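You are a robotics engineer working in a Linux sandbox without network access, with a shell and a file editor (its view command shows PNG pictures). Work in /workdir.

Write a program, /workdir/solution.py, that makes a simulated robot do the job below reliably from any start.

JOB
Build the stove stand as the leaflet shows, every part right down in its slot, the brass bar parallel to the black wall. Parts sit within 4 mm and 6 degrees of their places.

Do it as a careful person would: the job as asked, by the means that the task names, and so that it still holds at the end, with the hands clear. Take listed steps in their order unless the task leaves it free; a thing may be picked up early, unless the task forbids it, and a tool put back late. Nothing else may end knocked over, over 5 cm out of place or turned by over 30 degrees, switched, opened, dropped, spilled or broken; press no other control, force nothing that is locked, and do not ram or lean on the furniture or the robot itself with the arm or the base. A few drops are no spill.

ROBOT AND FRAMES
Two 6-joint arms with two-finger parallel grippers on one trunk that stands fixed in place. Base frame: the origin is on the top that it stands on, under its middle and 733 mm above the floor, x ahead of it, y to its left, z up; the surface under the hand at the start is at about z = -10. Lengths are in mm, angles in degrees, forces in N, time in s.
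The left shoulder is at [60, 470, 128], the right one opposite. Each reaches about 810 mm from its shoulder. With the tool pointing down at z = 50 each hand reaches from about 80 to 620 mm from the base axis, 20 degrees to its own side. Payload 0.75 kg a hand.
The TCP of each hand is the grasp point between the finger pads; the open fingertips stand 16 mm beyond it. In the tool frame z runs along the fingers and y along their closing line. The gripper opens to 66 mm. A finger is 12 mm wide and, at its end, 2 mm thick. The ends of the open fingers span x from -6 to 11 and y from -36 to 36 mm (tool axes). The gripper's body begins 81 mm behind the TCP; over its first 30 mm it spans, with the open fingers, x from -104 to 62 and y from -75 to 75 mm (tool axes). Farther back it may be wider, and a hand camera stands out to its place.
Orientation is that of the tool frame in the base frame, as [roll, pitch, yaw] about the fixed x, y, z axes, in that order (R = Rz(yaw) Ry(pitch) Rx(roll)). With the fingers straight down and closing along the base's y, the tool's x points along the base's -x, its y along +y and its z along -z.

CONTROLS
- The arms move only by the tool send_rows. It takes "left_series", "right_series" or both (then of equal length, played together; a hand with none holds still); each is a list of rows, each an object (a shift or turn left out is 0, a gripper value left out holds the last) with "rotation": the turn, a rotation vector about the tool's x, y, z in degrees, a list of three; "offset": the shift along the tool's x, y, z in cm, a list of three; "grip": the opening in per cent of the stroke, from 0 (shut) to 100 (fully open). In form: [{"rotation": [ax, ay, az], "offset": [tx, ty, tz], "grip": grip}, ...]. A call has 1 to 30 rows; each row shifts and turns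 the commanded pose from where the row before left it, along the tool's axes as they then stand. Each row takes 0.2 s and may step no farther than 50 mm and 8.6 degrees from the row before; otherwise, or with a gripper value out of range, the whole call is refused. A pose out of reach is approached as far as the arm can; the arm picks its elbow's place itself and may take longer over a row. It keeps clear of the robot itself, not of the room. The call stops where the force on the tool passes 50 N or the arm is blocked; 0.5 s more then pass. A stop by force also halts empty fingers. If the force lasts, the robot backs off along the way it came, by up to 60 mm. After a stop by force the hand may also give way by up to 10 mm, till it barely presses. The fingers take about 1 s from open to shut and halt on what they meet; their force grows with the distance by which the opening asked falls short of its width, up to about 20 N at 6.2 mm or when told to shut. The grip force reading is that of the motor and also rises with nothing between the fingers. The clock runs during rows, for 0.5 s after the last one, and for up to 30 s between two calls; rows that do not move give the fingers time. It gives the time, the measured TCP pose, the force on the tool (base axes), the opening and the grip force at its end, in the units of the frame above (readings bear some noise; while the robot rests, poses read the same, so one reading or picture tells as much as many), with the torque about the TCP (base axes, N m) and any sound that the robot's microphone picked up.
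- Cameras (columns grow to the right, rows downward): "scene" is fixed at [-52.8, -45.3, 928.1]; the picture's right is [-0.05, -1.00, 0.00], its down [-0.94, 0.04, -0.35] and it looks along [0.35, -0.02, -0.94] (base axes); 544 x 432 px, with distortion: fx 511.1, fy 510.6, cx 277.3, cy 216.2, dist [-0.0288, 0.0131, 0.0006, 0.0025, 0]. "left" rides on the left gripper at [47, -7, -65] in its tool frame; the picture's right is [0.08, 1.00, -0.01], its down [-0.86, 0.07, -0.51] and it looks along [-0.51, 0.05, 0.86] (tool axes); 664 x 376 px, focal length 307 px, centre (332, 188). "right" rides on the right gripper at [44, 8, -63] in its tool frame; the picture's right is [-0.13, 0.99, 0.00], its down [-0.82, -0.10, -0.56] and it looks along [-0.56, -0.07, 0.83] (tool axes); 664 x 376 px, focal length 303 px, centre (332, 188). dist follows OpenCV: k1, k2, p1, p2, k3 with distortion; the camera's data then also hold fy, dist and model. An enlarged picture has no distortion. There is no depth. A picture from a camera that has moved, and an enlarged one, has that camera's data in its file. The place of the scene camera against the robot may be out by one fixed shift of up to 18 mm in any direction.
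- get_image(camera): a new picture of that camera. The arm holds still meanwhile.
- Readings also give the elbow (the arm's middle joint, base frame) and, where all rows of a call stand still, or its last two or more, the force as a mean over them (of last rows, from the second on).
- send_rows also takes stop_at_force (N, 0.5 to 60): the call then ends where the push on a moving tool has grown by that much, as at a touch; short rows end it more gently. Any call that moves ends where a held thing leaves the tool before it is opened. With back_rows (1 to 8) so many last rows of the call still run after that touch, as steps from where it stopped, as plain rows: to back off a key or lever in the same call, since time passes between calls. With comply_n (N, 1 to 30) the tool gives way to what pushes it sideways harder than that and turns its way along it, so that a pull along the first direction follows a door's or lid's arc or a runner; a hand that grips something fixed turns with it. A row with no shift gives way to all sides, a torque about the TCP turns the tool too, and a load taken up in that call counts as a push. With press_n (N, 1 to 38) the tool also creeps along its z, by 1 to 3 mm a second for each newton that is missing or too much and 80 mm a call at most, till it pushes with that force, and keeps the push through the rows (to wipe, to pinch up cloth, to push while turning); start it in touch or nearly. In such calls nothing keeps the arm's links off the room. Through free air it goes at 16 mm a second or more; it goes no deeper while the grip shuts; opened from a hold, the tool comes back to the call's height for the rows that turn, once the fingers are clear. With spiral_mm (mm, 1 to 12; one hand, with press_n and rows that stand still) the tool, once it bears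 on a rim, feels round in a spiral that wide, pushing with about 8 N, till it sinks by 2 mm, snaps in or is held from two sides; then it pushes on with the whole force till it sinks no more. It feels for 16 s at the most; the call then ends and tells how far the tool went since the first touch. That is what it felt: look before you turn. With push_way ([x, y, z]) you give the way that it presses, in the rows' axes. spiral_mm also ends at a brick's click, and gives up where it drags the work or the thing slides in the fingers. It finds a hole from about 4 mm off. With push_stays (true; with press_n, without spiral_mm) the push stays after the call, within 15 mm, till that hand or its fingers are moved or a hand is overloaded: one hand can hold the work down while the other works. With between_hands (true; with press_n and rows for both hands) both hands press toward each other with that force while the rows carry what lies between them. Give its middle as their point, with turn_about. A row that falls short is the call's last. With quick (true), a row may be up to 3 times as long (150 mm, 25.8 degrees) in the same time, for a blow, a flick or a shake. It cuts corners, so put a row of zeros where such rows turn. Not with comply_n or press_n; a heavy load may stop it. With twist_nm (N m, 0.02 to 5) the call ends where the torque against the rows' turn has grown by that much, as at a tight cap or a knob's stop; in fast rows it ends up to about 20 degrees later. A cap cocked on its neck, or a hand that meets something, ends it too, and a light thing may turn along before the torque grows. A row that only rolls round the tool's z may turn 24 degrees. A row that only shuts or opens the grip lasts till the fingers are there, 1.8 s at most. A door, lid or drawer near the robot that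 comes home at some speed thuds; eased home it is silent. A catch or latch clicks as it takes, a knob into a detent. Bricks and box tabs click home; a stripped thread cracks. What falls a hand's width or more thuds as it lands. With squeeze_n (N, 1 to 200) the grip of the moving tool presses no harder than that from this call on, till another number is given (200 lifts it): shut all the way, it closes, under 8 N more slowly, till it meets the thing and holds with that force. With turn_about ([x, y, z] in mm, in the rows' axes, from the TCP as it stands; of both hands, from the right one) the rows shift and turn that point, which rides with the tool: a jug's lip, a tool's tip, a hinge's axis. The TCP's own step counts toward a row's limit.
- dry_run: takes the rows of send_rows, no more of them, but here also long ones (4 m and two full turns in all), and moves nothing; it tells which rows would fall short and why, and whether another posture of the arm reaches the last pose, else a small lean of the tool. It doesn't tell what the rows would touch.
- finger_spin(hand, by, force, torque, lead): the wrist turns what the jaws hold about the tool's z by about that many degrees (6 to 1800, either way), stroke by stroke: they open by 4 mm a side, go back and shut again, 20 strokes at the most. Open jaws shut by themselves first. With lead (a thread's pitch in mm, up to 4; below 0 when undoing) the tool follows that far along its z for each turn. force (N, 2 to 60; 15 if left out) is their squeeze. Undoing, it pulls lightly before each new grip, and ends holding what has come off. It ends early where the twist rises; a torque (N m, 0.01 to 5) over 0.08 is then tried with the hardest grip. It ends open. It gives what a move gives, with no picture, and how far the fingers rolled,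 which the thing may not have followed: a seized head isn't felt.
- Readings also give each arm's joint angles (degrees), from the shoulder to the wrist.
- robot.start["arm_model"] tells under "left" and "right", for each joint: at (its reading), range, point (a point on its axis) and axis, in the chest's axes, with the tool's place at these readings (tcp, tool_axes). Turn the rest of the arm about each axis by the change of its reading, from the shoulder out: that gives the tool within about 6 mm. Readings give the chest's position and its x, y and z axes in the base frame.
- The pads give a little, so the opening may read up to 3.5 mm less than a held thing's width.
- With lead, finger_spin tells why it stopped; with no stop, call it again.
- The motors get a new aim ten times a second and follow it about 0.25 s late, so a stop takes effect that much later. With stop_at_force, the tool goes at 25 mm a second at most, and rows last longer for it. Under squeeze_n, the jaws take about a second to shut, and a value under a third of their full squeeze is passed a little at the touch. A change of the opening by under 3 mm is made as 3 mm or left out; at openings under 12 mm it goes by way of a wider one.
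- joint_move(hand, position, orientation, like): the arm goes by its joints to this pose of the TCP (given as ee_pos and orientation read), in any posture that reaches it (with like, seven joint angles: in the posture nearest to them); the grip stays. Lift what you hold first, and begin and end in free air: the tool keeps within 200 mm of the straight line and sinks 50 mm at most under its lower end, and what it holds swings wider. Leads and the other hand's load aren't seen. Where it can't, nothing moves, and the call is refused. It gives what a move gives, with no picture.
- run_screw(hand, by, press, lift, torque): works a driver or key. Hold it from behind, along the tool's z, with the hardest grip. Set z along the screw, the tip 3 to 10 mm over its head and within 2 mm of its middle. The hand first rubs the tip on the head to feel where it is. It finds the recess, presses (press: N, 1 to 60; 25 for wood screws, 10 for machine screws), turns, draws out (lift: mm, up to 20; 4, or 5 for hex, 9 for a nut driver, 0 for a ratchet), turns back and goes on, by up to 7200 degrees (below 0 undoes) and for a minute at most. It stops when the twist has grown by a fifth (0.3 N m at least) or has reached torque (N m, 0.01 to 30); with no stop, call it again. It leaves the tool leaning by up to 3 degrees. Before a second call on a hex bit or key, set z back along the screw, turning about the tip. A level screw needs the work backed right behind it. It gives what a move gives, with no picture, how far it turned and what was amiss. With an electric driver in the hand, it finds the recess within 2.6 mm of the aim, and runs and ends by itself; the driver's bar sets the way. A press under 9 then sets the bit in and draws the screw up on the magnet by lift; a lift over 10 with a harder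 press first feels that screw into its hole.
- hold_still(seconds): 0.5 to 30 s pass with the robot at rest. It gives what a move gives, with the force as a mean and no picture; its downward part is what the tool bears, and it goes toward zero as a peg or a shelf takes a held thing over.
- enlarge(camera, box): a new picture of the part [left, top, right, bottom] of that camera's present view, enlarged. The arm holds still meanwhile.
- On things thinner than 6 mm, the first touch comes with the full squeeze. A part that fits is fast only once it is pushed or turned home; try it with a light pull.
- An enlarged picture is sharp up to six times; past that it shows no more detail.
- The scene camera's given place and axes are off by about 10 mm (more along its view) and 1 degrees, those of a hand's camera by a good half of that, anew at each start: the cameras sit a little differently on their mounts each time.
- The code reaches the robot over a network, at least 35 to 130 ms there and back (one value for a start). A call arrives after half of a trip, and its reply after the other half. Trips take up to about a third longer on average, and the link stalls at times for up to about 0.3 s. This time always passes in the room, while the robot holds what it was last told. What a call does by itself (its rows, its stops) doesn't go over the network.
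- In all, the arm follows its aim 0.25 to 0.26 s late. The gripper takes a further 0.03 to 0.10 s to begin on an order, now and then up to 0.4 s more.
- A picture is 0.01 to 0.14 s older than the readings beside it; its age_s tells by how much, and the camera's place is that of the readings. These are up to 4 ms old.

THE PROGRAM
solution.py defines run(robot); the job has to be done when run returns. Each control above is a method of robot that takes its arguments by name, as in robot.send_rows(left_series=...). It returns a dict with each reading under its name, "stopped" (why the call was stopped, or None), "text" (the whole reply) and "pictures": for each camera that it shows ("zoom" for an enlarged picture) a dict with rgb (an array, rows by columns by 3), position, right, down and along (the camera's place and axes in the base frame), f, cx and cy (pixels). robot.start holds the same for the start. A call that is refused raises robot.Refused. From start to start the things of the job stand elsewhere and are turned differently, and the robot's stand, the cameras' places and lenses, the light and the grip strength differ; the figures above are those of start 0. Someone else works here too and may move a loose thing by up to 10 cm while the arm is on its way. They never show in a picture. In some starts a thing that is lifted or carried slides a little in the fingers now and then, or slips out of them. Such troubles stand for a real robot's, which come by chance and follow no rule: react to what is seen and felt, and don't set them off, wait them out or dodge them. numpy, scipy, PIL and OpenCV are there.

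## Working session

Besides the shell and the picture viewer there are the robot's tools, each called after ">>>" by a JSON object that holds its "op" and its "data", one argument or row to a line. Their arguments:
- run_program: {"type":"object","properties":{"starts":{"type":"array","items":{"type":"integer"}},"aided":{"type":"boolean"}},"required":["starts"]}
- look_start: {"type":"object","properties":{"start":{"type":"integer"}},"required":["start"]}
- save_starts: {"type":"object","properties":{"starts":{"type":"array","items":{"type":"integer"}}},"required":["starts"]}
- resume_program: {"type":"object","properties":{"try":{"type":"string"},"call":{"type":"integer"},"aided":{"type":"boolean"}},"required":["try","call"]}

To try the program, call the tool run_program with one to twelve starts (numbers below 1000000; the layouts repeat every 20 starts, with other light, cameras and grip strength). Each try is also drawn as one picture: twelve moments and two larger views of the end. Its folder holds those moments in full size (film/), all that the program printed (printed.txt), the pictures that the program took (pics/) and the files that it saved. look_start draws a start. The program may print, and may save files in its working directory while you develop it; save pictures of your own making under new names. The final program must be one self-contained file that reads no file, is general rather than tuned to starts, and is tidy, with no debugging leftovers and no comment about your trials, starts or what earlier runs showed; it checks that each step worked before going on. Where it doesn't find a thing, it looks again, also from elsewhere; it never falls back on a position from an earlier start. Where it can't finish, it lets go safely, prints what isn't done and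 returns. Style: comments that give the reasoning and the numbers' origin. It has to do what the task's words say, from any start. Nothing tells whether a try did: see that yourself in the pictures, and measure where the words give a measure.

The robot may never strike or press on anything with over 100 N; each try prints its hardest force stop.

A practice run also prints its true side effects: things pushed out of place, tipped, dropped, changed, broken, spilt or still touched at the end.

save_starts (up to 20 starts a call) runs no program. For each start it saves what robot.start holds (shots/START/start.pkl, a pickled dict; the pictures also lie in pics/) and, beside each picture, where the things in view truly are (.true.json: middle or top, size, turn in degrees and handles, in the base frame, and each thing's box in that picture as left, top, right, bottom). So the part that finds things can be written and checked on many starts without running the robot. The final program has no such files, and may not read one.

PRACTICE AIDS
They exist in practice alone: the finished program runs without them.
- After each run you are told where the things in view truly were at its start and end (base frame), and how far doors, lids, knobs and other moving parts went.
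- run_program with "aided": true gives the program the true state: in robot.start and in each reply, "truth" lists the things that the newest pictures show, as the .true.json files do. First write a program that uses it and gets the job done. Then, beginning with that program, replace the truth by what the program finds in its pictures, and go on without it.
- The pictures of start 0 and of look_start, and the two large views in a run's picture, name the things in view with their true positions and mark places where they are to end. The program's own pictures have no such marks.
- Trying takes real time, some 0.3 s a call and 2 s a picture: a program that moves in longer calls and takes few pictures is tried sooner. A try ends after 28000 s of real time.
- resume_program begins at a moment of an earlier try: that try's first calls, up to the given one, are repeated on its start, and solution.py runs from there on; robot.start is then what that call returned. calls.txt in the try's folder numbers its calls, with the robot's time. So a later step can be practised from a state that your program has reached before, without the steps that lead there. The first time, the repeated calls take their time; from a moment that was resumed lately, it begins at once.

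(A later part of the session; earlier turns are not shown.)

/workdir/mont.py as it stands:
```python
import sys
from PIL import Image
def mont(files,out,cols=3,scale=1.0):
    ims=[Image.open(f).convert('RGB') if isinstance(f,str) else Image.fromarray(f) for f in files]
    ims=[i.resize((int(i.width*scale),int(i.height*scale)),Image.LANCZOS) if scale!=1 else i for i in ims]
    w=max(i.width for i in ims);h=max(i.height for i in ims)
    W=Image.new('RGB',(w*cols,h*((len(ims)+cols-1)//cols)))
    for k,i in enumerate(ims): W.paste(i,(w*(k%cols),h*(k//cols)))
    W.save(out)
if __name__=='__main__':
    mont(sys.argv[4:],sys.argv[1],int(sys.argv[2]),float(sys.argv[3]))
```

```bash
cd /workdir && sed -n 478,640p runs/035_start61/log.txt | cut -c1-200
```

```text
[361] seated? red wall [-0.31  0.56 -0.1 ] [-0.12 -0.07 -0.51]
[361] CHECKPOINT 7 613.0
[361] seated? red wall [-336.16  150.73  -18.93] [ 1.64  0.44 57.28]
[361] PLAN red wall right 0.2 8.0
[362] route right 0 21.47 30
[364] watch 1.75 1.54
[364] route left 0 22 30
[364] route left 0 22 30
[367]     plate holder [-0.17 -0.85 -0.29 -0.28  0.02  0.08] sup 0.89 144
[368]     red wall [ 1.04  0.12 -0.64  0.11  0.18 -0.03] sup 0.84 102
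[371] at [-1.91 -0.59 -2.19  0.23 -0.34 -0.17]
[372] shut [-1.54 -0.17 -1.56  0.04 -0.22 -0.28] 1.7 2.85
[373] route right 200 22 30
[374] watch 1.75 1.76
[375]     foot [-0.23 -3.79 -0.05 -0.32  0.13 -0.06] sup 0.79 165
[376]     foot [-0.52  2.59  3.3  -0.6   0.03 -0.19] sup 0.94 469
[376]     red wall [ 1.16 -0.31 -6.33 -0.16  0.51  0.31] sup 0.85 248
[376]     red wall [-0.63 -1.32  2.35  0.68  0.36  0.52] sup 0.91 267
[376]     red wall [ 0.89 -0.26  9.66 -0.17  0.52  0.32] sup 0.85 250
[376]     red wall [-1.31 -1.54  0.33 -0.85  1.85  0.35] sup 0.57 183
[376]     red wall [-1.5  -1.5   8.92 -0.86  1.97  0.33] sup 0.57 183
[376] grip wall [ 2.08 -2.05 -0.71 -0.6   0.58 -0.61] [0.85, 0.91, 0.85, 0.57, 0.57]
[378]     foot [ 0.68  0.61  0.33 -0.38  0.2   0.28] sup 0.77 135
[379]     foot [-1.21  2.04  3.14 -0.24 -0.17 -0.47] sup 0.95 467
[379]     red wall [-0.89  0.31 -7.85 -0.32 -0.    0.6 ] sup 0.88 242
[379]     red wall [-1.42 -0.28  0.44 -0.23  0.01  0.7 ] sup 0.83 241
[379]     red wall [-0.95  0.08  8.07 -0.26  0.01  0.59] sup 0.87 241
[379]     red wall [-2.22 -1.61  4.56 -0.88  0.41  0.77] sup 0.58 171
[379]     red wall [-2.42 -1.84  6.75 -0.68  0.35  0.81] sup 0.55 162
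[379] grip wall [ 3.03  0.57 -0.73  0.4   0.58 -0.55] [0.88, 0.83, 0.87, 0.58, 0.55]
[379]     post [-0.23  0.17 -0.03  0.05  0.32 -0.5 ] sup 0.98 281
[379]     post [-0.06  0.05 -0.06  0.06  0.03 -1.07] sup 0.97 237
[379] tops post [array([59.34, -0.28, -0.26]), array([-59.02,  -0.56,  -0.38])]
[381]   align [ 0.4  -0.82 -0.04] -0.42 0.89
[382]   align [ 0.7   0.27 -0.13] 0.3 1.42
[383]   align [ 0.29  0.99 -0.32] 0.44 1.38
[384]   align [-0.43 -0.8   0.17] 1.24 1.38
[385]   align [ 0.96 -1.89  0.02] -2.32 2.08
[386]   align [-0.38  0.14  0.21] 0.36 0.92
[386] aligned [-0.26 -0.35  4.38 -0.11  0.18  0.21] [0. 0. 0.]
[387] ENTRY wall True [ 0.01 -0.3  -6.52 -0.3  -0.    0.18] [0.7 0.2 1.8]
[388] down [  0.7   -0.44 -30.75  -0.2   -0.07   0.27] 84.37 0 [1.7 2.3 0.8]
[389] down [  1.6    0.1  -50.49   0.18  -0.13   0.29] 84.37 2.25 [0.7 1.2 2.1]
[390] down [  0.87  -0.72 -72.99  -0.01  -0.11   0.  ] 84.37 1.76 [0.6 1.2 1.9]
[391] down [  0.85  -0.54 -82.46   0.04  -0.09   0.29] 84.37 3.68 [-0.4  1.2  1.7]
[392]     foot [-0.63  0.98 -1.33 -0.05  0.35 -0.55] sup 0.58 43
[392]     foot [-0.62 -0.25 -2.26 -0.08  1.16 -0.87] sup 0.75 61
[393]     foot [-0.86  2.25  5.31 -0.15 -1.25  0.27] sup 0.88 390
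[393]     red wall [-0.01 -0.93 -0.62  0.24 -0.06  0.03] sup 0.67 72
[393]     red wall [-0.96 -0.53 -2.22 -0.28 -0.02 -0.  ] sup 0.84 91
[393] home? 0.67 0.84
[393] seated? red wall [-1.06 -2.12  2.81] [ 0.92 -0.04  1.3 ]
[398]     foot [-0.07 -0.26 -0.13 -0.15  0.37  0.22] sup 0.89 163
[399]     foot [-0.74  2.63  5.53  0.   -1.63  0.23] sup 0.93 463
[399]     red wall [-5.84  0.01 -9.95 -0.35  3.02  0.21] sup 0.74 212
[399]     red wall [-5.55 -0.4  -1.77 -0.6   2.7   0.5 ] sup 0.77 230
[399]     red wall [-5.92 -0.21  5.95 -0.23  3.1   0.13] sup 0.72 209
[399]     red wall [-4.99 -0.71  1.47 -0.03  0.83  0.58] sup 0.55 166
[399]     red wall [-5.54 -1.01  7.78 -0.05  1.25  0.59] sup 0.55 173
[399] grip wall [ 5.23  0.33  1.64  0.66  3.28 -0.41] [0.74, 0.77, 0.72, 0.55, 0.55]
[399]     post [-0.29  0.2  -0.05 -0.06  0.19  0.23] sup 0.97 288
[399]     post [-0.03  0.08  0.02 -0.11  0.16 -0.41] sup 0.97 241
[399] tops post [array([59.41,  0.03, -0.31]), array([-58.75,  -0.28,  -0.35])]
[401]   align [-0.01 -1.08 -0.01] -0.21 1.03
[402]   align [-0.9  -0.17 -0.06] -2.09 1.73
[403]   align [ 0.9   0.84 -0.33] 0.47 2.1
[404]   align [-0.04 -0.04  0.2 ] -0.16 0.6
[404] aligned [ 0.03 -0.18  3.83  0.32 -0.02  0.2 ] [ 0.25  0.04 -0.  ]
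[405] ENTRY wall True [ 0.42 -0.15 -8.37  0.14 -0.3   0.18] [0.7 1.  2.4]
[406] down [ -0.23   1.04 -30.35   0.16  -0.18   0.24] 84.37 0 [0.4 2.5 2.3]
[407] down [ -0.82   0.54 -49.52   0.26  -0.25   0.39] 84.37 2.86 [0.4 1.4 3.2]
[408] down [ -1.41   1.69 -66.36   0.66   0.19   0.42] 84.37 7.99 [ 0.4 -0.3 10.6]
[409] down [ -5.71   3.72 -71.34   1.52   1.2    0.42] 84.37 20.94 [-1.7 -2.4 20.1]
[414]     foot [-0.09 -0.38 -0.04 -0.33 -0.09  0.05] sup 0.82 153
[415]     foot [-0.47  2.62  5.2   0.18 -1.59  0.03] sup 0.91 448
[415]     red wall [ 0.67 -0.64 -6.85 -0.91 -2.25  0.66] sup 0.77 219
[415]     red wall [ 0.25 -1.35  1.44 -1.05 -2.33  0.81] sup 0.8 245
[415]     red wall [ 0.5  -0.69  8.92 -0.69 -2.05  0.5 ] sup 0.7 198
[415]     red wall [-0.39 -1.99  3.99 -0.95 -1.34  0.41] sup 0.5 155
[415]     red wall [ 0.02 -2.21  6.58 -0.88 -1.62  0.55] sup 0.48 149
[415] grip wall [ 7.76 -0.1   0.28  1.13  0.96 -0.69] [0.77, 0.8, 0.7, 0.5, 0.48]
[415]     post [-0.07  0.12 -0.06  0.01  0.15  0.45] sup 0.98 291
[415]     post [-0.17  0.12  0.05 -0.19  0.23  0.2 ] sup 0.96 236
[415] tops post [array([59.62,  0.12, -0.37]), array([-58.48,   0.18,  -0.3 ])]
[416] aligned [ 0.63 -0.32  4.91 -0.08 -0.08 -0.06] [0. 0. 0.]
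[417] ENTRY wall True [-2.78  0.22 -5.33  0.33  0.17  0.49] [2.  3.9 5.5]
[418] down [ -7.5   -1.61 -27.06   0.48   0.5    0.86] 84.37 0.3 [0.9 5.5 5.2]
[419] down [ -9.5    0.77 -32.17   1.61   1.76   0.98] 84.37 17.12 [ 1.2  1.9 21.3]
[423]     foot [ 0.02 -0.28 -0.35 -0.22  0.12  0.06] sup 0.87 157
[424]     foot [-0.35  2.28  5.13  0.34 -1.68  0.03] sup 0.9 447
[424]     red wall [-4.86 -0.68 -5.72 -0.66 -1.72 -0.  ] sup 0.4 126
[424]     red wall [-0.6  -0.8  -0.51 -0.69  1.03  0.09] sup 0.41 124
[424]     red wall [ 0.1  -0.97  0.81 -0.69 -7.23  0.66] sup 0.41 126
[424]     red wall [-2.18 -1.13  3.56 -0.65 -2.01  0.06] sup 0.44 135
[424]     red wall [-2.19 -1.23 11.53 -0.64 -2.02  0.09] sup 0.43 134
[424]     red wall [-9.02 -0.83 -0.86 -0.68  2.36  0.02] sup 0.42 133
[424] TROUBLE the red wall doesn't show in the fingers
[428] PLAN red wall right 0.15 7.05
[428] route right 0 22 30
[429] watch 1.76 1.77
[430]     foot [ 0.17 -0.28  0.33 -0.15 -0.02  0.01] sup 0.87 182
[431]     foot [-0.48  2.49  4.76  0.47 -1.64  0.02] sup 0.9 452
[431]     red wall [-7.6   0.38 -1.41  0.08 -7.55  0.13] sup 0.45 126
[431]     red wall [-7.57 -0.84  0.46 -0.67 -6.92 -0.03] sup 0.49 156
[431]     red wall [-3.08 -1.04  0.52 -0.67  2.55 -0.09] sup 0.42 135
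[431]     red wall [-5.85 -0.57 -3.37 -0.13  4.43 -0.38] sup 0.39 128
[431]     red wall [-4.28 -1.4   2.24 -0.67  3.15 -0.15] sup 0.37 131
[431]     red wall [-17.3   -0.96 -13.9   -0.65  13.16  -0.28] sup 0.52 181
[431] grip wall [ 8.25 -0.29 17.16  0.6  14.12  0.36] [0.45, 0.49, 0.42, 0.39, 0.37]
[433]     foot [-0.44 -0.25  0.32 -0.02 -0.84  0.81] sup 0.78 183
[434]     foot [ 0.17  2.82  4.51  0.51 -0.9  -0.79] sup 0.91 446
[434]     red wall [-4.63 -0.81 -6.12 -0.75  1.87  0.17] sup 0.43 149
[434]     red wall [ 1.43 -0.98  1.54 -0.71  1.8   0.09] sup 0.39 133
[434]     red wall [ 0.93 -1.21  6.51 -0.7   5.48  0.03] sup 0.35 117
[434]     red wall [-9.23 -1.09  0.27 -0.79  4.8   0.21] sup 0.44 153
[434] TROUBLE the red wall doesn't show in the fingers
[438] PLAN red wall right 0.54 -6.12
[438] route right 0 22 30
[440] watch 1.76 1.77
[441]     foot [ 2.99  3.25  1.94  0.57 -0.98 -0.17] sup 0.81 169
[442]     foot [-2.77 -0.24  2.65 -0.05  0.04 -0.63] sup 0.92 461
[442]     red wall [ 3.92 -1.17 -6.92 -0.69  0.16  0.14] sup 0.32 108
[442]     red wall [ 1.6  -0.95  0.43 -0.68  1.15 -0.06] sup 0.33 114
[442]     red wall [ 2.02 -0.84  0.25 -0.72 -0.54  0.12] sup 0.28 102
[442]     red wall [ 1.87 -1.01  0.37 -0.72  1.13  0.03] sup 0.34 118
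[442] TROUBLE the red wall doesn't show in the fingers
[445] PLAN red wall right 0.53 -6.12
[445] route right 0 22 30
[446] watch 1.76 1.77
[447]     foot [ 0.39  0.82 -0.22  0.19 -0.23  0.31] sup 0.84 176
[448]     foot [-3.09 -1.07  2.82 -0.23  0.26 -0.93] sup 0.92 459
[448]     red wall [ 6.59 -0.75 -1.93 -0.5   5.18  0.12] sup 0.32 89
[448]     red wall [ 0.1  -1.    0.17 -0.7   0.9   0.04] sup 0.32 109
[448]     red wall [ 0.66 -0.9  -0.74 -0.69 -0.29 -0.11] sup 0.3 108
[448]     red wall [ 22.35  -1.19 -13.81  -0.75   5.73   0.02] sup 0.4 143
[448] TROUBLE the red wall doesn't show in the fingers
[451] PLAN red wall right 0.51 -6.12
[451] route right 0 22 30
[452] watch 1.76 1.76
[453]     foot [-0.07  0.01  0.27  0.06  0.03 -0.08] sup 0.83 180
[454]     foot [-3.01 -1.07  2.53 -0.29  0.23 -0.85] sup 0.92 462
[454]     red wall [ 5.06 -1.11 -2.23 -0.7   3.78 -0.1 ] sup 0.34 109
[454]     red wall [ 6.11 -1.    0.43 -0.65  0.01 -0.16] sup 0.33 108
[454]     red wall [ 4.05 -0.87  5.96 -0.66  4.37 -0.15] sup 0.35 119
[454]     red wall [23.55 -0.21 -1.98 -2.03  4.97 -0.19] sup 0.36 120
[454] TROUBLE the red wall doesn't show in the fingers
[457] PLAN red wall right 0.5 -6.12
[457] route right 0 22 30
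[458] watch 1.76 1.77
[459]     foot [-0.02 -0.32 -0.15  0.01 -0.03  0.08] sup 0.82 180
[460]     foot [-3.02 -0.68  2.77 -0.29  0.26 -0.93] sup 0.91 454
[460]     red wall [ 5.02 -1.06 -3.97 -0.69  3.74  0.02] sup 0.3 99
[460]     red wall [ 4.75 -0.96 -0.62 -0.64  3.48 -0.1 ] sup 0.35 117
[460]     red wall [-0.9  -0.92  0.12 -0.67  0.95 -0.03] sup 0.28 101
[460]     red wall [ 21.27  -1.19 -14.17  -0.68   5.1   -0.21] sup 0.42 153
[460] TROUBLE the red wall doesn't show in the fingers
[463] PLAN red wall right 2.03 -6.12
[463] PLAN red wall right 0.0 -6.12
[463] PLAN red wall right 0.0 -6.12
[463] PLAN red wall right 0.0 -6.12
[463] PLAN red wall right 0.0 -6.12
[463] ASIDE red wall [ 410.   -200.     -9.53]
[463] route right 200 22 30
```

```bash
cd /workdir && cat src/c_arm.py src/b_vision.py
```

```text
# ---------------------------------------------------------------- the arms

# Friction and sag about cancel on the way down. Going up they add, and leave the joints this far
# behind, as the readings show. The run-up to a pose is longer than that lag in each joint.
RISING = np.array([0, -1.0, -0.85, 0, 0.45, 0]) * DEG
LEAD = np.array([-0.15, -0.2, -0.3, -0.2, -0.1, -0.15]) * DEG
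RUN_UP = np.array([1.5, -2.8, -2.2, 3, 2.2, 3]) * DEG


class Trouble(Exception):
    """A step didn't work."""


class Arm:
    """One arm with its camera.

    Joint angles are counted alike for both arms: swing, the upper arm's lean from upright, the
    elbow's bend, and the wrist's roll, bend and roll. A "true" pose is one with the calibration
    of the joints applied; the motors' readings and aims are without it.
    """

    def __init__(self, robot, side, readings):
        self.robot, self.side, self.readings = robot, side, readings
        model = robot.start["arm_model"][side]
        shoulder, elbow, wrist = np.array(model["point"])[[1, 3, 5]]
        self.shoulder = shoulder + robot.start["chest position"]
        self.links = norm([elbow - shoulder, wrist - elbow, model["tcp"] - wrist], axis=1)
        self.outward = np.sign(self.shoulder[1])
        self.calibration = np.zeros(10)     # six joint offsets and the sag of joints 2 to 5
        self.aim = self.read()              # the commanded pose, which the robot doesn't report
        self.lead = LEAD.copy()             # by how much each joint's aim must exceed its goal
        picture = robot.start["pictures"][side]
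        axes = Rotation.from_matrix(np.c_[picture["right"], picture["down"], picture["along"]])
        self.mount = inv(self.read()) @ pose(picture["position"], axes.as_matrix())
        self.lens = View(picture, np.eye(4), [])

    # ---- kinematics

    def forward(self, q):
        upper, fore, hand = self.links
        out = upper * np.sin(q[1]) + fore * np.sin(q[1] + q[2])
        up = upper * np.cos(q[1]) + fore * np.cos(q[1] + q[2])
        return (pose(self.shoulder) @ turn(Z, q[0]) @ shift(out, 0, up) @ turn(Y, q[1] + q[2])
                @ turn(Z, q[3]) @ turn(Y, q[4]) @ turn(Z, q[5]) @ shift(z=hand))

    def wrist(self, T):
        """The way from the shoulder to the wrist."""
        return T[:3, 3] - self.links[2] * T[:3, 2] - self.shoulder

    def inverse(self, T):
        upper, fore, _ = self.links
        x, y, z = self.wrist(T)
        cosine = (x * x + y * y + z * z - upper ** 2 - fore ** 2) / (2 * upper * fore)
        bend = np.arccos(np.clip(cosine, -1, 1))
        lean = (np.arctan2(np.hypot(x, y), z)
                - np.arctan2(fore * np.sin(bend), upper + fore * np.cos(bend)))
        swing = np.arctan2(y, x)
        R = turn(Y, -lean - bend) @ turn(Z, -swing) @ T
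        return np.array([swing, lean, bend, np.arctan2(R[1, 2], R[0, 2]),
                         np.arccos(np.clip(R[2, 2], -1, 1)), np.arctan2(R[2, 1], -R[2, 0])])

    @staticmethod
    def joint_error(q, calibration):
        """True minus read joint angles: an offset, and a sag that grows with the weight's lever."""
        fore = q[1] + q[2]
        hand = np.cos(fore) * np.cos(q[3]) * np.sin(q[4]) + np.sin(fore) * np.cos(q[4])
        levers = [0, (np.sin(q[1]) + np.sin(fore)) / 2, np.sin(fore) + 0.3 * hand,
                  -np.sin(fore) * np.sin(q[3]) * np.sin(q[4]), hand, 0]
        return calibration[:6] + np.r_[0, calibration[6:], 0] * levers

    def corrected(self, q):
        """Where the tool truly is at some joint readings."""
        return self.forward(q + self.joint_error(q, self.calibration))

    def motors(self, T):
        """The joint readings at which the tool truly is at T."""
        q = self.inverse(T)
        rough = q - self.joint_error(q, self.calibration)
        return q - self.joint_error(rough, self.calibration)

    def strain(self, T):
        """How close a true pose comes to the arm's limits: 0 is easy, over 1 is out of reach."""
        if norm(self.wrist(T)) > self.links[:2].sum() - 6:
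            return 1 + norm(self.wrist(T)) - self.links[:2].sum() + 6
        _, lean, bend, roll, nod, spin = self.motors(T) / DEG
        # Each joint's angle, where it gets uncomfortable, and its limit less a few degrees.
        ranges = [(lean, 68, 78), (bend, 45, 16), (bend, 135, 152), (nod, 35, 15), (nod, 112, 122),
                  (abs(roll), 70, 110), (abs(spin), 160, 170)]
        return max(0, *((angle - easy) / (limit - easy) for angle, easy, limit in ranges))

    def within_reach(self, T, strain=0.85):
        """T, leant outward as far as it takes for the wrist to get there."""
        axis = unit(np.cross(T[:3, 3] - self.shoulder, Z))
        leant = [about(T[:3, 3], turn(axis, angle * DEG)) @ T for angle in range(0, 61, 4)]
        return min(leant, key=lambda U: max(self.strain(U), strain))

    def bearing(self, point):
        return np.arctan2(*(point - self.shoulder)[1::-1])

    def viewpoint(self, target, distance, lean=0, heading=0, spin=0):
        """The tool's pose at which the camera sees a target just clear of the fingertips.

        The tool leans outward, is turned about the vertical and spun about itself (degrees).
        """
        T = (turn(Z, self.bearing(target) + heading * DEG) @ turn(Y, -lean * DEG)
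             @ turn(Z, spin * DEG) @ DOWN)
        ray = unit(FINGERTIP + 12 * X - self.mount[:3, 3])
        return pose(target - apply(T, self.mount[:3, 3] + distance * ray)) @ T

    def folded(self, swing=0, lean=10, radius=260):
        """A pose high up and near the shoulder, swung inward by some degrees."""
        return (pose(self.shoulder) @ turn(Z, -self.outward * swing * DEG) @ shift(radius, 0, 180)
                @ turn(Y, -lean * DEG) @ DOWN)

    # ---- readings

    def read(self):
        axes = Rotation.from_euler("xyz", self.readings[self.side + "_orientation"], degrees=True)
        return pose(self.readings[self.side + "_ee_pos"], axes.as_matrix())

    def joints(self):
        return self.inverse(self.read())

    def pose(self):
        return self.corrected(self.joints())

    def gap(self):
        return self.readings[self.side + "_finger_gap"]

    def force(self):
        return np.array(self.readings[self.side + "_contact_force"])

    def would_see(self, T, points, cover=()):
        """The share of some points that the camera would show with the open hand at T."""
        view = self.lens.moved(T @ self.mount, finger_shape(STROKE, 3).at(inv(self.mount)).solids)
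        return view.shows(points, cover).mean()

    def look(self, points=None, margin=0.0):
        """A picture of all that the camera sees, or enlarged on some points (base frame)."""
        camera = self.pose() @ self.mount
        size = self.lens.size
        middle, share = size / 2, 1.0
        if points is not None:
            local = apply(inv(camera), points)
            pixels = self.lens.project(np.vstack([local - margin * (X + Y),
                                                  local + margin * (X + Y)]))
            low, high = np.clip([pixels.min(axis=0), pixels.max(axis=0)], 0, size)
            share = max(1 / 6, *((high - low) / size))      # no sharper beyond six times
            middle = np.clip((low + high) / 2, size * share / 2, size * (1 - share / 2))
        box = np.r_[middle - size * share / 2, middle + size * share / 2].round().astype(int)
        reply = self.robot.enlarge(camera=self.side, box=box.tolist())
        fingers = finger_shape(self.gap(), margin=0.6).at(inv(self.mount))
        return View(reply["pictures"]["zoom"], camera, fingers.solids)

    # ---- motion

    def send(self, rows):
        try:
            reply = self.robot.send_rows(**{self.side + "_series": rows})
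        except self.robot.Refused as refusal:
            raise Trouble(f"a move was refused ({refusal})") from refusal
        self.readings.update(reply)
        return reply

    def rows(self, aims):
        steps = [untwist(inv(a) @ b) for a, b in zip([self.aim] + aims, aims)]
        return [{"offset": (s[:3] / 10).tolist(), "rotation": (s[3:] / DEG).tolist()}
                for s in steps]

    def reset_aim(self):
        """Rows are relative to the commanded pose; only this control sets it outright."""
        keys = {"position": "_ee_pos", "orientation": "_orientation", "like": "_joint angles"}
        self.aim = self.read()
        with suppress(self.robot.Refused):
            self.readings.update(self.robot.joint_move(
                hand=self.side, **{k: self.readings[self.side + v] for k, v in keys.items()}))

    def follow(self, aims):
        """Sends one row per aim, and one at rest for the motors to catch up."""
        aims = aims + aims[-1:]
        for first in range(0, len(aims), 30):
            batch = aims[first:first + 30]
            reply = self.send(self.rows(batch))
            self.aim = batch[-1]
            if reply["stopped"] or "short by" in reply["text"]:
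                self.reset_aim()
                if reply["stopped"]:
                    raise Trouble(reply["stopped"].split(";")[0])
                break

    @staticmethod
    def line(A, B, speed):
        """Aims along the straight way from A to B at a speed in mm/s; a row lasts 0.2 s."""
        way = untwist(inv(A) @ B)
        count = int(np.ceil(max(norm(way[:3]) / (0.2 * speed), norm(way[3:]) / (5 * DEG), 0.1)))
        return [blend(A, B, (i + 1) / count) for i in range(count)]

    def nudge(self, way, speed=35):
        """Shifts the aim. Straight down, this keeps the joints' friction as approach() left it."""
        end = self.forward(self.motors(pose(way) @ self.corrected(self.inverse(self.aim))))
        self.follow(self.line(self.aim, end, speed))

    def lift(self, height):
        """Goes straight up from where the tool is."""
        ends = [self.forward(self.motors(T) + RISING)
                for T in (self.pose(), self.within_reach(shift(z=height) @ self.pose(), 1))]
        self.follow(self.line(self.aim, ends[0], 80) + self.line(*ends, 50))

    def approach(self, end, run_up):
        """Comes down to some joint aims in free air, each joint from the same side as ever.

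        Friction then leaves the joints equally short each time, and the lead makes up for it.
        """
        aims = [self.forward(end + share * run_up) for share in (1, 0.7, 0.4, 0.17, 0)]
        self.follow(self.line(self.aim, aims[0], 130) + aims)

    def reach(self, T):
        self.approach(self.motors(T) + self.lead, RUN_UP)
        self.lead = np.clip(self.lead + 0.4 * (self.motors(T) - self.joints()), -DEG, DEG)

    def align(self, T, point, misfit):
        """Repeats the approach until misfit(), in which 1 stands for the play, is small enough.

        The first joint scatters most, so once it is near it is left stuck. The wrist then steers
        the point (tool frame) sideways and turns it about the vertical.
        """
        def error(U):
            return np.r_[(apply(U, point) - apply(T, point))[:2], untwist(U @ inv(T))[5]]

        goal = self.motors(T)
        for _ in range(2):
            if abs(self.joints() - goal)[0] > 0.3 * DEG:
                self.reach(T)
        slopes = np.array([(error(self.corrected(goal + 1e-4 * e)) - error(self.corrected(goal)))
                           / 1e-4 for e in np.eye(6)]).T
        end = np.r_[self.joints()[0], (goal + self.lead)[1:]]
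        expected = slopes[:, 0] * (end - goal)[0]
        for attempt in range(10):
            if misfit() < 0.75 + 0.07 * attempt and abs((self.pose() - T)[2, 3]) < 4:
                break
            end[3:] -= np.clip(np.linalg.solve(slopes[:, 3:], expected), -DEG, DEG)
            self.approach(end, RUN_UP * (0, 1, 1, 1, 1, 1))
            note("  align", error(self.pose()) * (1, 1, 1 / DEG), (self.pose() - T)[2, 3], misfit())
            expected = error(self.pose()) * max(0.35, 0.7 - 0.15 * attempt)

    def drag(self, path):
        """Pulls along true poses, and tells whether the load came along.

        The soft joints are aimed ahead by as much as they give way. The first one stalls when it is
        8 degrees behind its aim, and a foot that slides freely takes 8 to 25 N.
        """
        lead, gain = self.lead, np.array([0.5, 0, 0, 0.8, 0.8, 0.8])
        for T in path + path[-1:]:
            ahead = np.clip(self.motors(T) + lead - self.joints(), -7 * DEG, 7 * DEG)
            self.follow(self.line(self.aim, self.forward(self.joints() + ahead), 50))
            lead = lead + gain * (self.motors(T) - self.joints())
            note("drag", d6(inv(T) @ self.pose()), lead / DEG, self.force())
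            if norm(self.force()) > 30 or norm((self.pose() - T)[:3, 3]) > 25:
                return False
        return True

    def swing(self, *poses):
        """Moves through true poses joint by joint, which keeps to the joints' ranges."""
        knots = np.array([self.inverse(self.aim)] + [self.motors(T) + RISING for T in poses])
        fine = np.vstack([knots[:1]] + [np.linspace(a, b, 13)[1:]
                                        for a, b in zip(knots, knots[1:])])
        tools = [self.forward(q) for q in fine]
        steps = np.array([untwist(inv(a) @ b) for a, b in zip(tools, tools[1:])])
        # Eased in and out, the fastest row is 1.57 times the mean of 24 mm or 5 degrees.
        cost = np.maximum(norm(steps[:, :3], axis=1) / 24, norm(steps[:, 3:], axis=1) / (5 * DEG))
        done = np.r_[0, np.cumsum(cost + 1e-9)]
        shares = (1 - np.cos(np.linspace(0, np.pi, int(done[-1]) + 4)[1:])) / 2
        path = np.array([np.interp(shares * done[-1], done, joint) for joint in fine.T]).T
        self.follow([self.forward(q) for q in path])

    def open_to(self, gap):
        self.send([{"grip": float(np.clip(100 * gap / STROKE, 0, 100))}, {}])


# ---------------------------------------------------------------- fitting shapes to pictures

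BINS = 8        # classes of edge direction, 22.5 degrees each


def direction_bin(normals):
    return np.round(np.arctan2(normals[..., 1], normals[..., 0]) / np.pi * BINS).astype(int) % BINS


def colour_gradient(image):
    """Per pixel, the slope (levels per px) of the colour channel that changes most."""
    dx = cv2.Sobel(image, cv2.CV_32F, 1, 0, scale=1 / 8)
    dy = cv2.Sobel(image, cv2.CV_32F, 0, 1, scale=1 / 8)
    channel = (dx * dx + dy * dy).argmax(axis=2)[..., None]
    return [np.take_along_axis(d, channel, 2)[..., 0] for d in (dx, dy)]


def edge_distances(dx, dy, threshold):
    """For each class of direction, each pixel's distance to the nearest edge running that way."""
    gain = 100
    edges = cv2.Canny((dx * gain).astype(np.int16), (dy * gain).astype(np.int16),
                      threshold * gain, 1.7 * threshold * gain, L2gradient=True)
    rows, columns = np.nonzero(edges)
    classes = np.arctan2(dy[rows, columns], dx[rows, columns]) / np.pi * BINS
    maps = []
    for k in range(BINS):
        chosen = abs((classes - k + BINS / 2) % BINS - BINS / 2) < 1
        blank = np.ones(edges.shape, np.uint8)
        blank[rows[chosen], columns[chosen]] = 0
        maps.append(cv2.distanceTransform(blank, cv2.DIST_L2, 3))
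    return np.minimum(maps, 1000)


class View:
    """One picture, with its camera's pose in whichever frame is being worked in."""

    def __init__(self, picture, camera, fingers):
        self.rgb = np.asarray(picture["rgb"])
        self.size = np.array(self.rgb.shape[1::-1])
        self.f = picture["f"]
        # cx and cy count from the picture's corner, array indices from the first pixel's middle.
        self.centre = np.array([picture["cx"], picture["cy"]]) - 0.5
        self.camera = camera
        self.fingers = fingers      # solids in the camera's frame

    def moved(self, camera, fingers):
        """The same picture with better knowledge of where it was taken from."""
        view = copy(self)
        view.camera, view.fingers = camera, fingers
        return view

    @cached_property
    def image(self):
        return cv2.GaussianBlur(self.rgb.astype(np.float32), (0, 0), 0.8)

    @cached_property
    def gradient(self):
        return colour_gradient(self.image)

    @cached_property
    def threshold(self):
        """The weakest slope that counts as an edge. Most pixels show nothing but the grain."""
        return max(1.0, 2.6 * float(np.percentile(np.hypot(*self.gradient)[::3, ::3], 40)))

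    @cached_property
    def distances(self):
        return edge_distances(*self.gradient, self.threshold)

    def project(self, points):
        local = apply(inv(self.camera), points)
        return self.centre + self.f * local[..., :2] / np.maximum(local[..., 2:], 5)

    def shows(self, points, solids=()):
        pixels = self.project(points)
        shown = np.all((pixels > 3) & (pixels < self.size - 4), axis=1)
        shown[shown] = ~hidden(apply(inv(self.camera), points[shown]), np.zeros(3), self.fingers)
        shown[shown] = ~hidden(points[shown], self.camera[:3, 3], solids)
        return shown

    def sample(self, pixels):
        pixels = np.asarray(pixels, np.float32)
        return cv2.remap(self.image, pixels[..., 0], pixels[..., 1], cv2.INTER_LINEAR,
                         borderMode=cv2.BORDER_REPLICATE)

    def linearise(self, T, points, directions):
        """The edge points' pixels, their normals, and how the pixels follow a twist of T."""
        pixels = self.project(apply(T, points))
        along = unit(self.project(apply(T, points + 0.01 * directions)) - pixels)
        flow = np.stack([(self.project(apply(T @ twist(1e-4 * e), points)) - pixels) / 1e-4
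                         for e in np.eye(6)], axis=2)
        return pixels, along[:, ::-1] * (1, -1), flow

    def edge_offsets(self, pixels, normals, reach):
        """How far along each normal the picture has an edge, to a fraction of a pixel, or inf."""
        steps = np.arange(-reach - 1.5, reach + 1.6, 0.5)
        line = pixels[:, None] + steps[:, None] * normals[:, None]
        along = (normals[:, ::-1] * (1, -1))[:, None]
        profile = np.mean([self.sample(line + k * along) for k in (-1.5, 0, 1.5)], axis=0)
        slope = abs(profile[:, 4:] - profile[:, :-4]).max(axis=2) / 2
        before, here, after = slope[:, :-2], slope[:, 1:-1], slope[:, 2:]
        steps = steps[3:-3]
        peaks = (here >= before) & (here > after) & (here > 0.8 * self.threshold)
        merit = peaks * here * np.exp(-(steps / reach) ** 2)
        best = np.arange(len(pixels)), merit.argmax(axis=1)
        bend = np.minimum(before[best] - 2 * here[best] + after[best], -1e-6)
        offsets = steps[best[1]] + 0.25 * (before[best] - after[best]) / bend
        return np.where(peaks[best], offsets, np.inf)


class Fit:
    """The pose near a guess at which a shape's edges lie best on the edges in some views.

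    sigma is the guess's spread and cover holds the solids that may be in the way. Afterwards,
    support is the share of the visible edge points that the pictures bear out, and count is the
    number of those points. Fits are compared by their merit, which also weighs the guess.
    """

    def __init__(self, shape, guess, sigma, views, cover=(), trials=1500):
        self.shape, self.guess, self.sigma = shape, guess, sigma
        self.views, self.cover = views, list(cover)
        results = [self.refine(T) for T in (guess, self.search(trials))]
        self.merit, self.support, self.count, self.pose = max(results, key=lambda r: r[0])

    def visible(self, T, most):
        """For each view, up to so many of the edge points that it shows, with their directions."""
        placed = self.shape.at(T)
        for view in self.views:
            shown = np.flatnonzero(view.shows(placed.points, placed.solids + self.cover))
            if len(shown) >= 8:
                shown = shown[np.linspace(0, len(shown) - 1, min(most, len(shown))).astype(int)]
                yield view, self.shape.points[shown], self.shape.directions[shown]

    def search(self, trials):
        """Breeds random poses from coarse to fine; a local fit would stick on a parallel edge."""
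        seen = list(self.visible(self.guess, 150 // len(self.views) + 20))
        if not seen:
            return self.guess
        linear = [view.linearise(self.guess, points, ways) for view, points, ways in seen]
        flow = np.vstack([f for *_, f in linear]) * self.sigma
        moments, axes = np.linalg.eigh(np.einsum("nki,nkj->ij", flow, flow) / len(flow))
        pixels_per_sigma = np.sqrt(np.maximum(moments, 1e-9))
        tolerance = max(1.5, 0.6 * pixels_per_sigma[-1])
        random = np.random.default_rng(0)
        tries = random.normal(size=(trials, 6)) * 1.2
        tries[0] = 0
        while True:
            twists = tries * self.sigma
            turns = Rotation.from_rotvec(twists[:, 3:]).as_matrix().transpose(0, 2, 1)
            hits = []
            for (view, points, _), (_, normals, _) in zip(seen, linear):
                pixels = view.project(apply(self.guess, points @ turns + twists[:, None, :3]))
                pixels = np.clip(pixels + 0.5, 0, view.size - 1).astype(int)
                gaps = view.distances[direction_bin(normals), pixels[..., 1], pixels[..., 0]]
                hits.append(np.maximum(0, 1 - gaps / (1.5 * tolerance)))
            merit = np.hstack(hits).mean(axis=1) - 0.002 * (tries ** 2).sum(axis=1)
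            parents = tries[np.argsort(-merit)[:trials // 60]]
            if tolerance <= 1.0:
                break
            tolerance = max(1.0, 0.65 * tolerance)
            steps = random.normal(size=(len(parents), 24, 6))
            steps *= np.minimum(0.6, 0.7 * tolerance / pixels_per_sigma)
            tries = np.vstack([parents, (parents[:, None] + steps @ axes.T).reshape(-1, 6)])
        return self.guess @ twist(parents[0] * self.sigma)

    def refine(self, T):
        """Robust Gauss-Newton steps on the distances to the edges, held by the guess."""
        seen = list(self.visible(T, 500))
        if not seen:
            return 0.0, 0.0, 0, T
        for reach in (4, 3, 3, 2, 2, 2):
            slopes, offsets = [], []
            for view, points, directions in seen:
                pixels, normals, flow = view.linearise(T, points, directions)
                slopes.append(np.einsum("nk,nki->ni", normals, flow))
                offsets.append(view.edge_offsets(pixels, normals, reach))
            slopes, offsets = np.vstack(slopes), np.concatenate(offsets)
            found = np.isfinite(offsets)
            slopes, offsets, step = slopes[found], offsets[found], np.zeros(6)
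            stray = untwist(inv(self.guess) @ T) / self.sigma
            for _ in range(3):
                weighted = slopes.T / (1 + ((offsets - slopes @ step) / (reach / 4)) ** 2)
                information = weighted @ slopes + np.diag(self.sigma ** -2.0)
                step = np.linalg.solve(information, weighted @ offsets - stray / self.sigma)
            T = T @ twist(step)
        count = int((abs(offsets - slopes @ step) < 1.2).sum())
        return count / len(found) - 0.004 * stray @ stray, count / len(found), count, T
```

```bash
cd /workdir && d=runs/035_start61/ov; python3 mont.py /tmp/m1.png 2 1 $d/0392_foot0.jpg $d/0393_foot0.jpg $d/0393_red_wall0.jpg $d/0393_red_wall1.jpg $d/0399_red_wall0.jpg $d/0399_red_wall1.jpg; python3 mont.py /tmp/m2.png 2 1 $d/0415_red_wall0.jpg $d/0415_red_wall1.jpg $d/0424_red_wall0.jpg $d/0424_red_wall1.jpg $d/0442_red_wall0.jpg $d/0442_red_wall1.jpg
```

```text
(no output)
```

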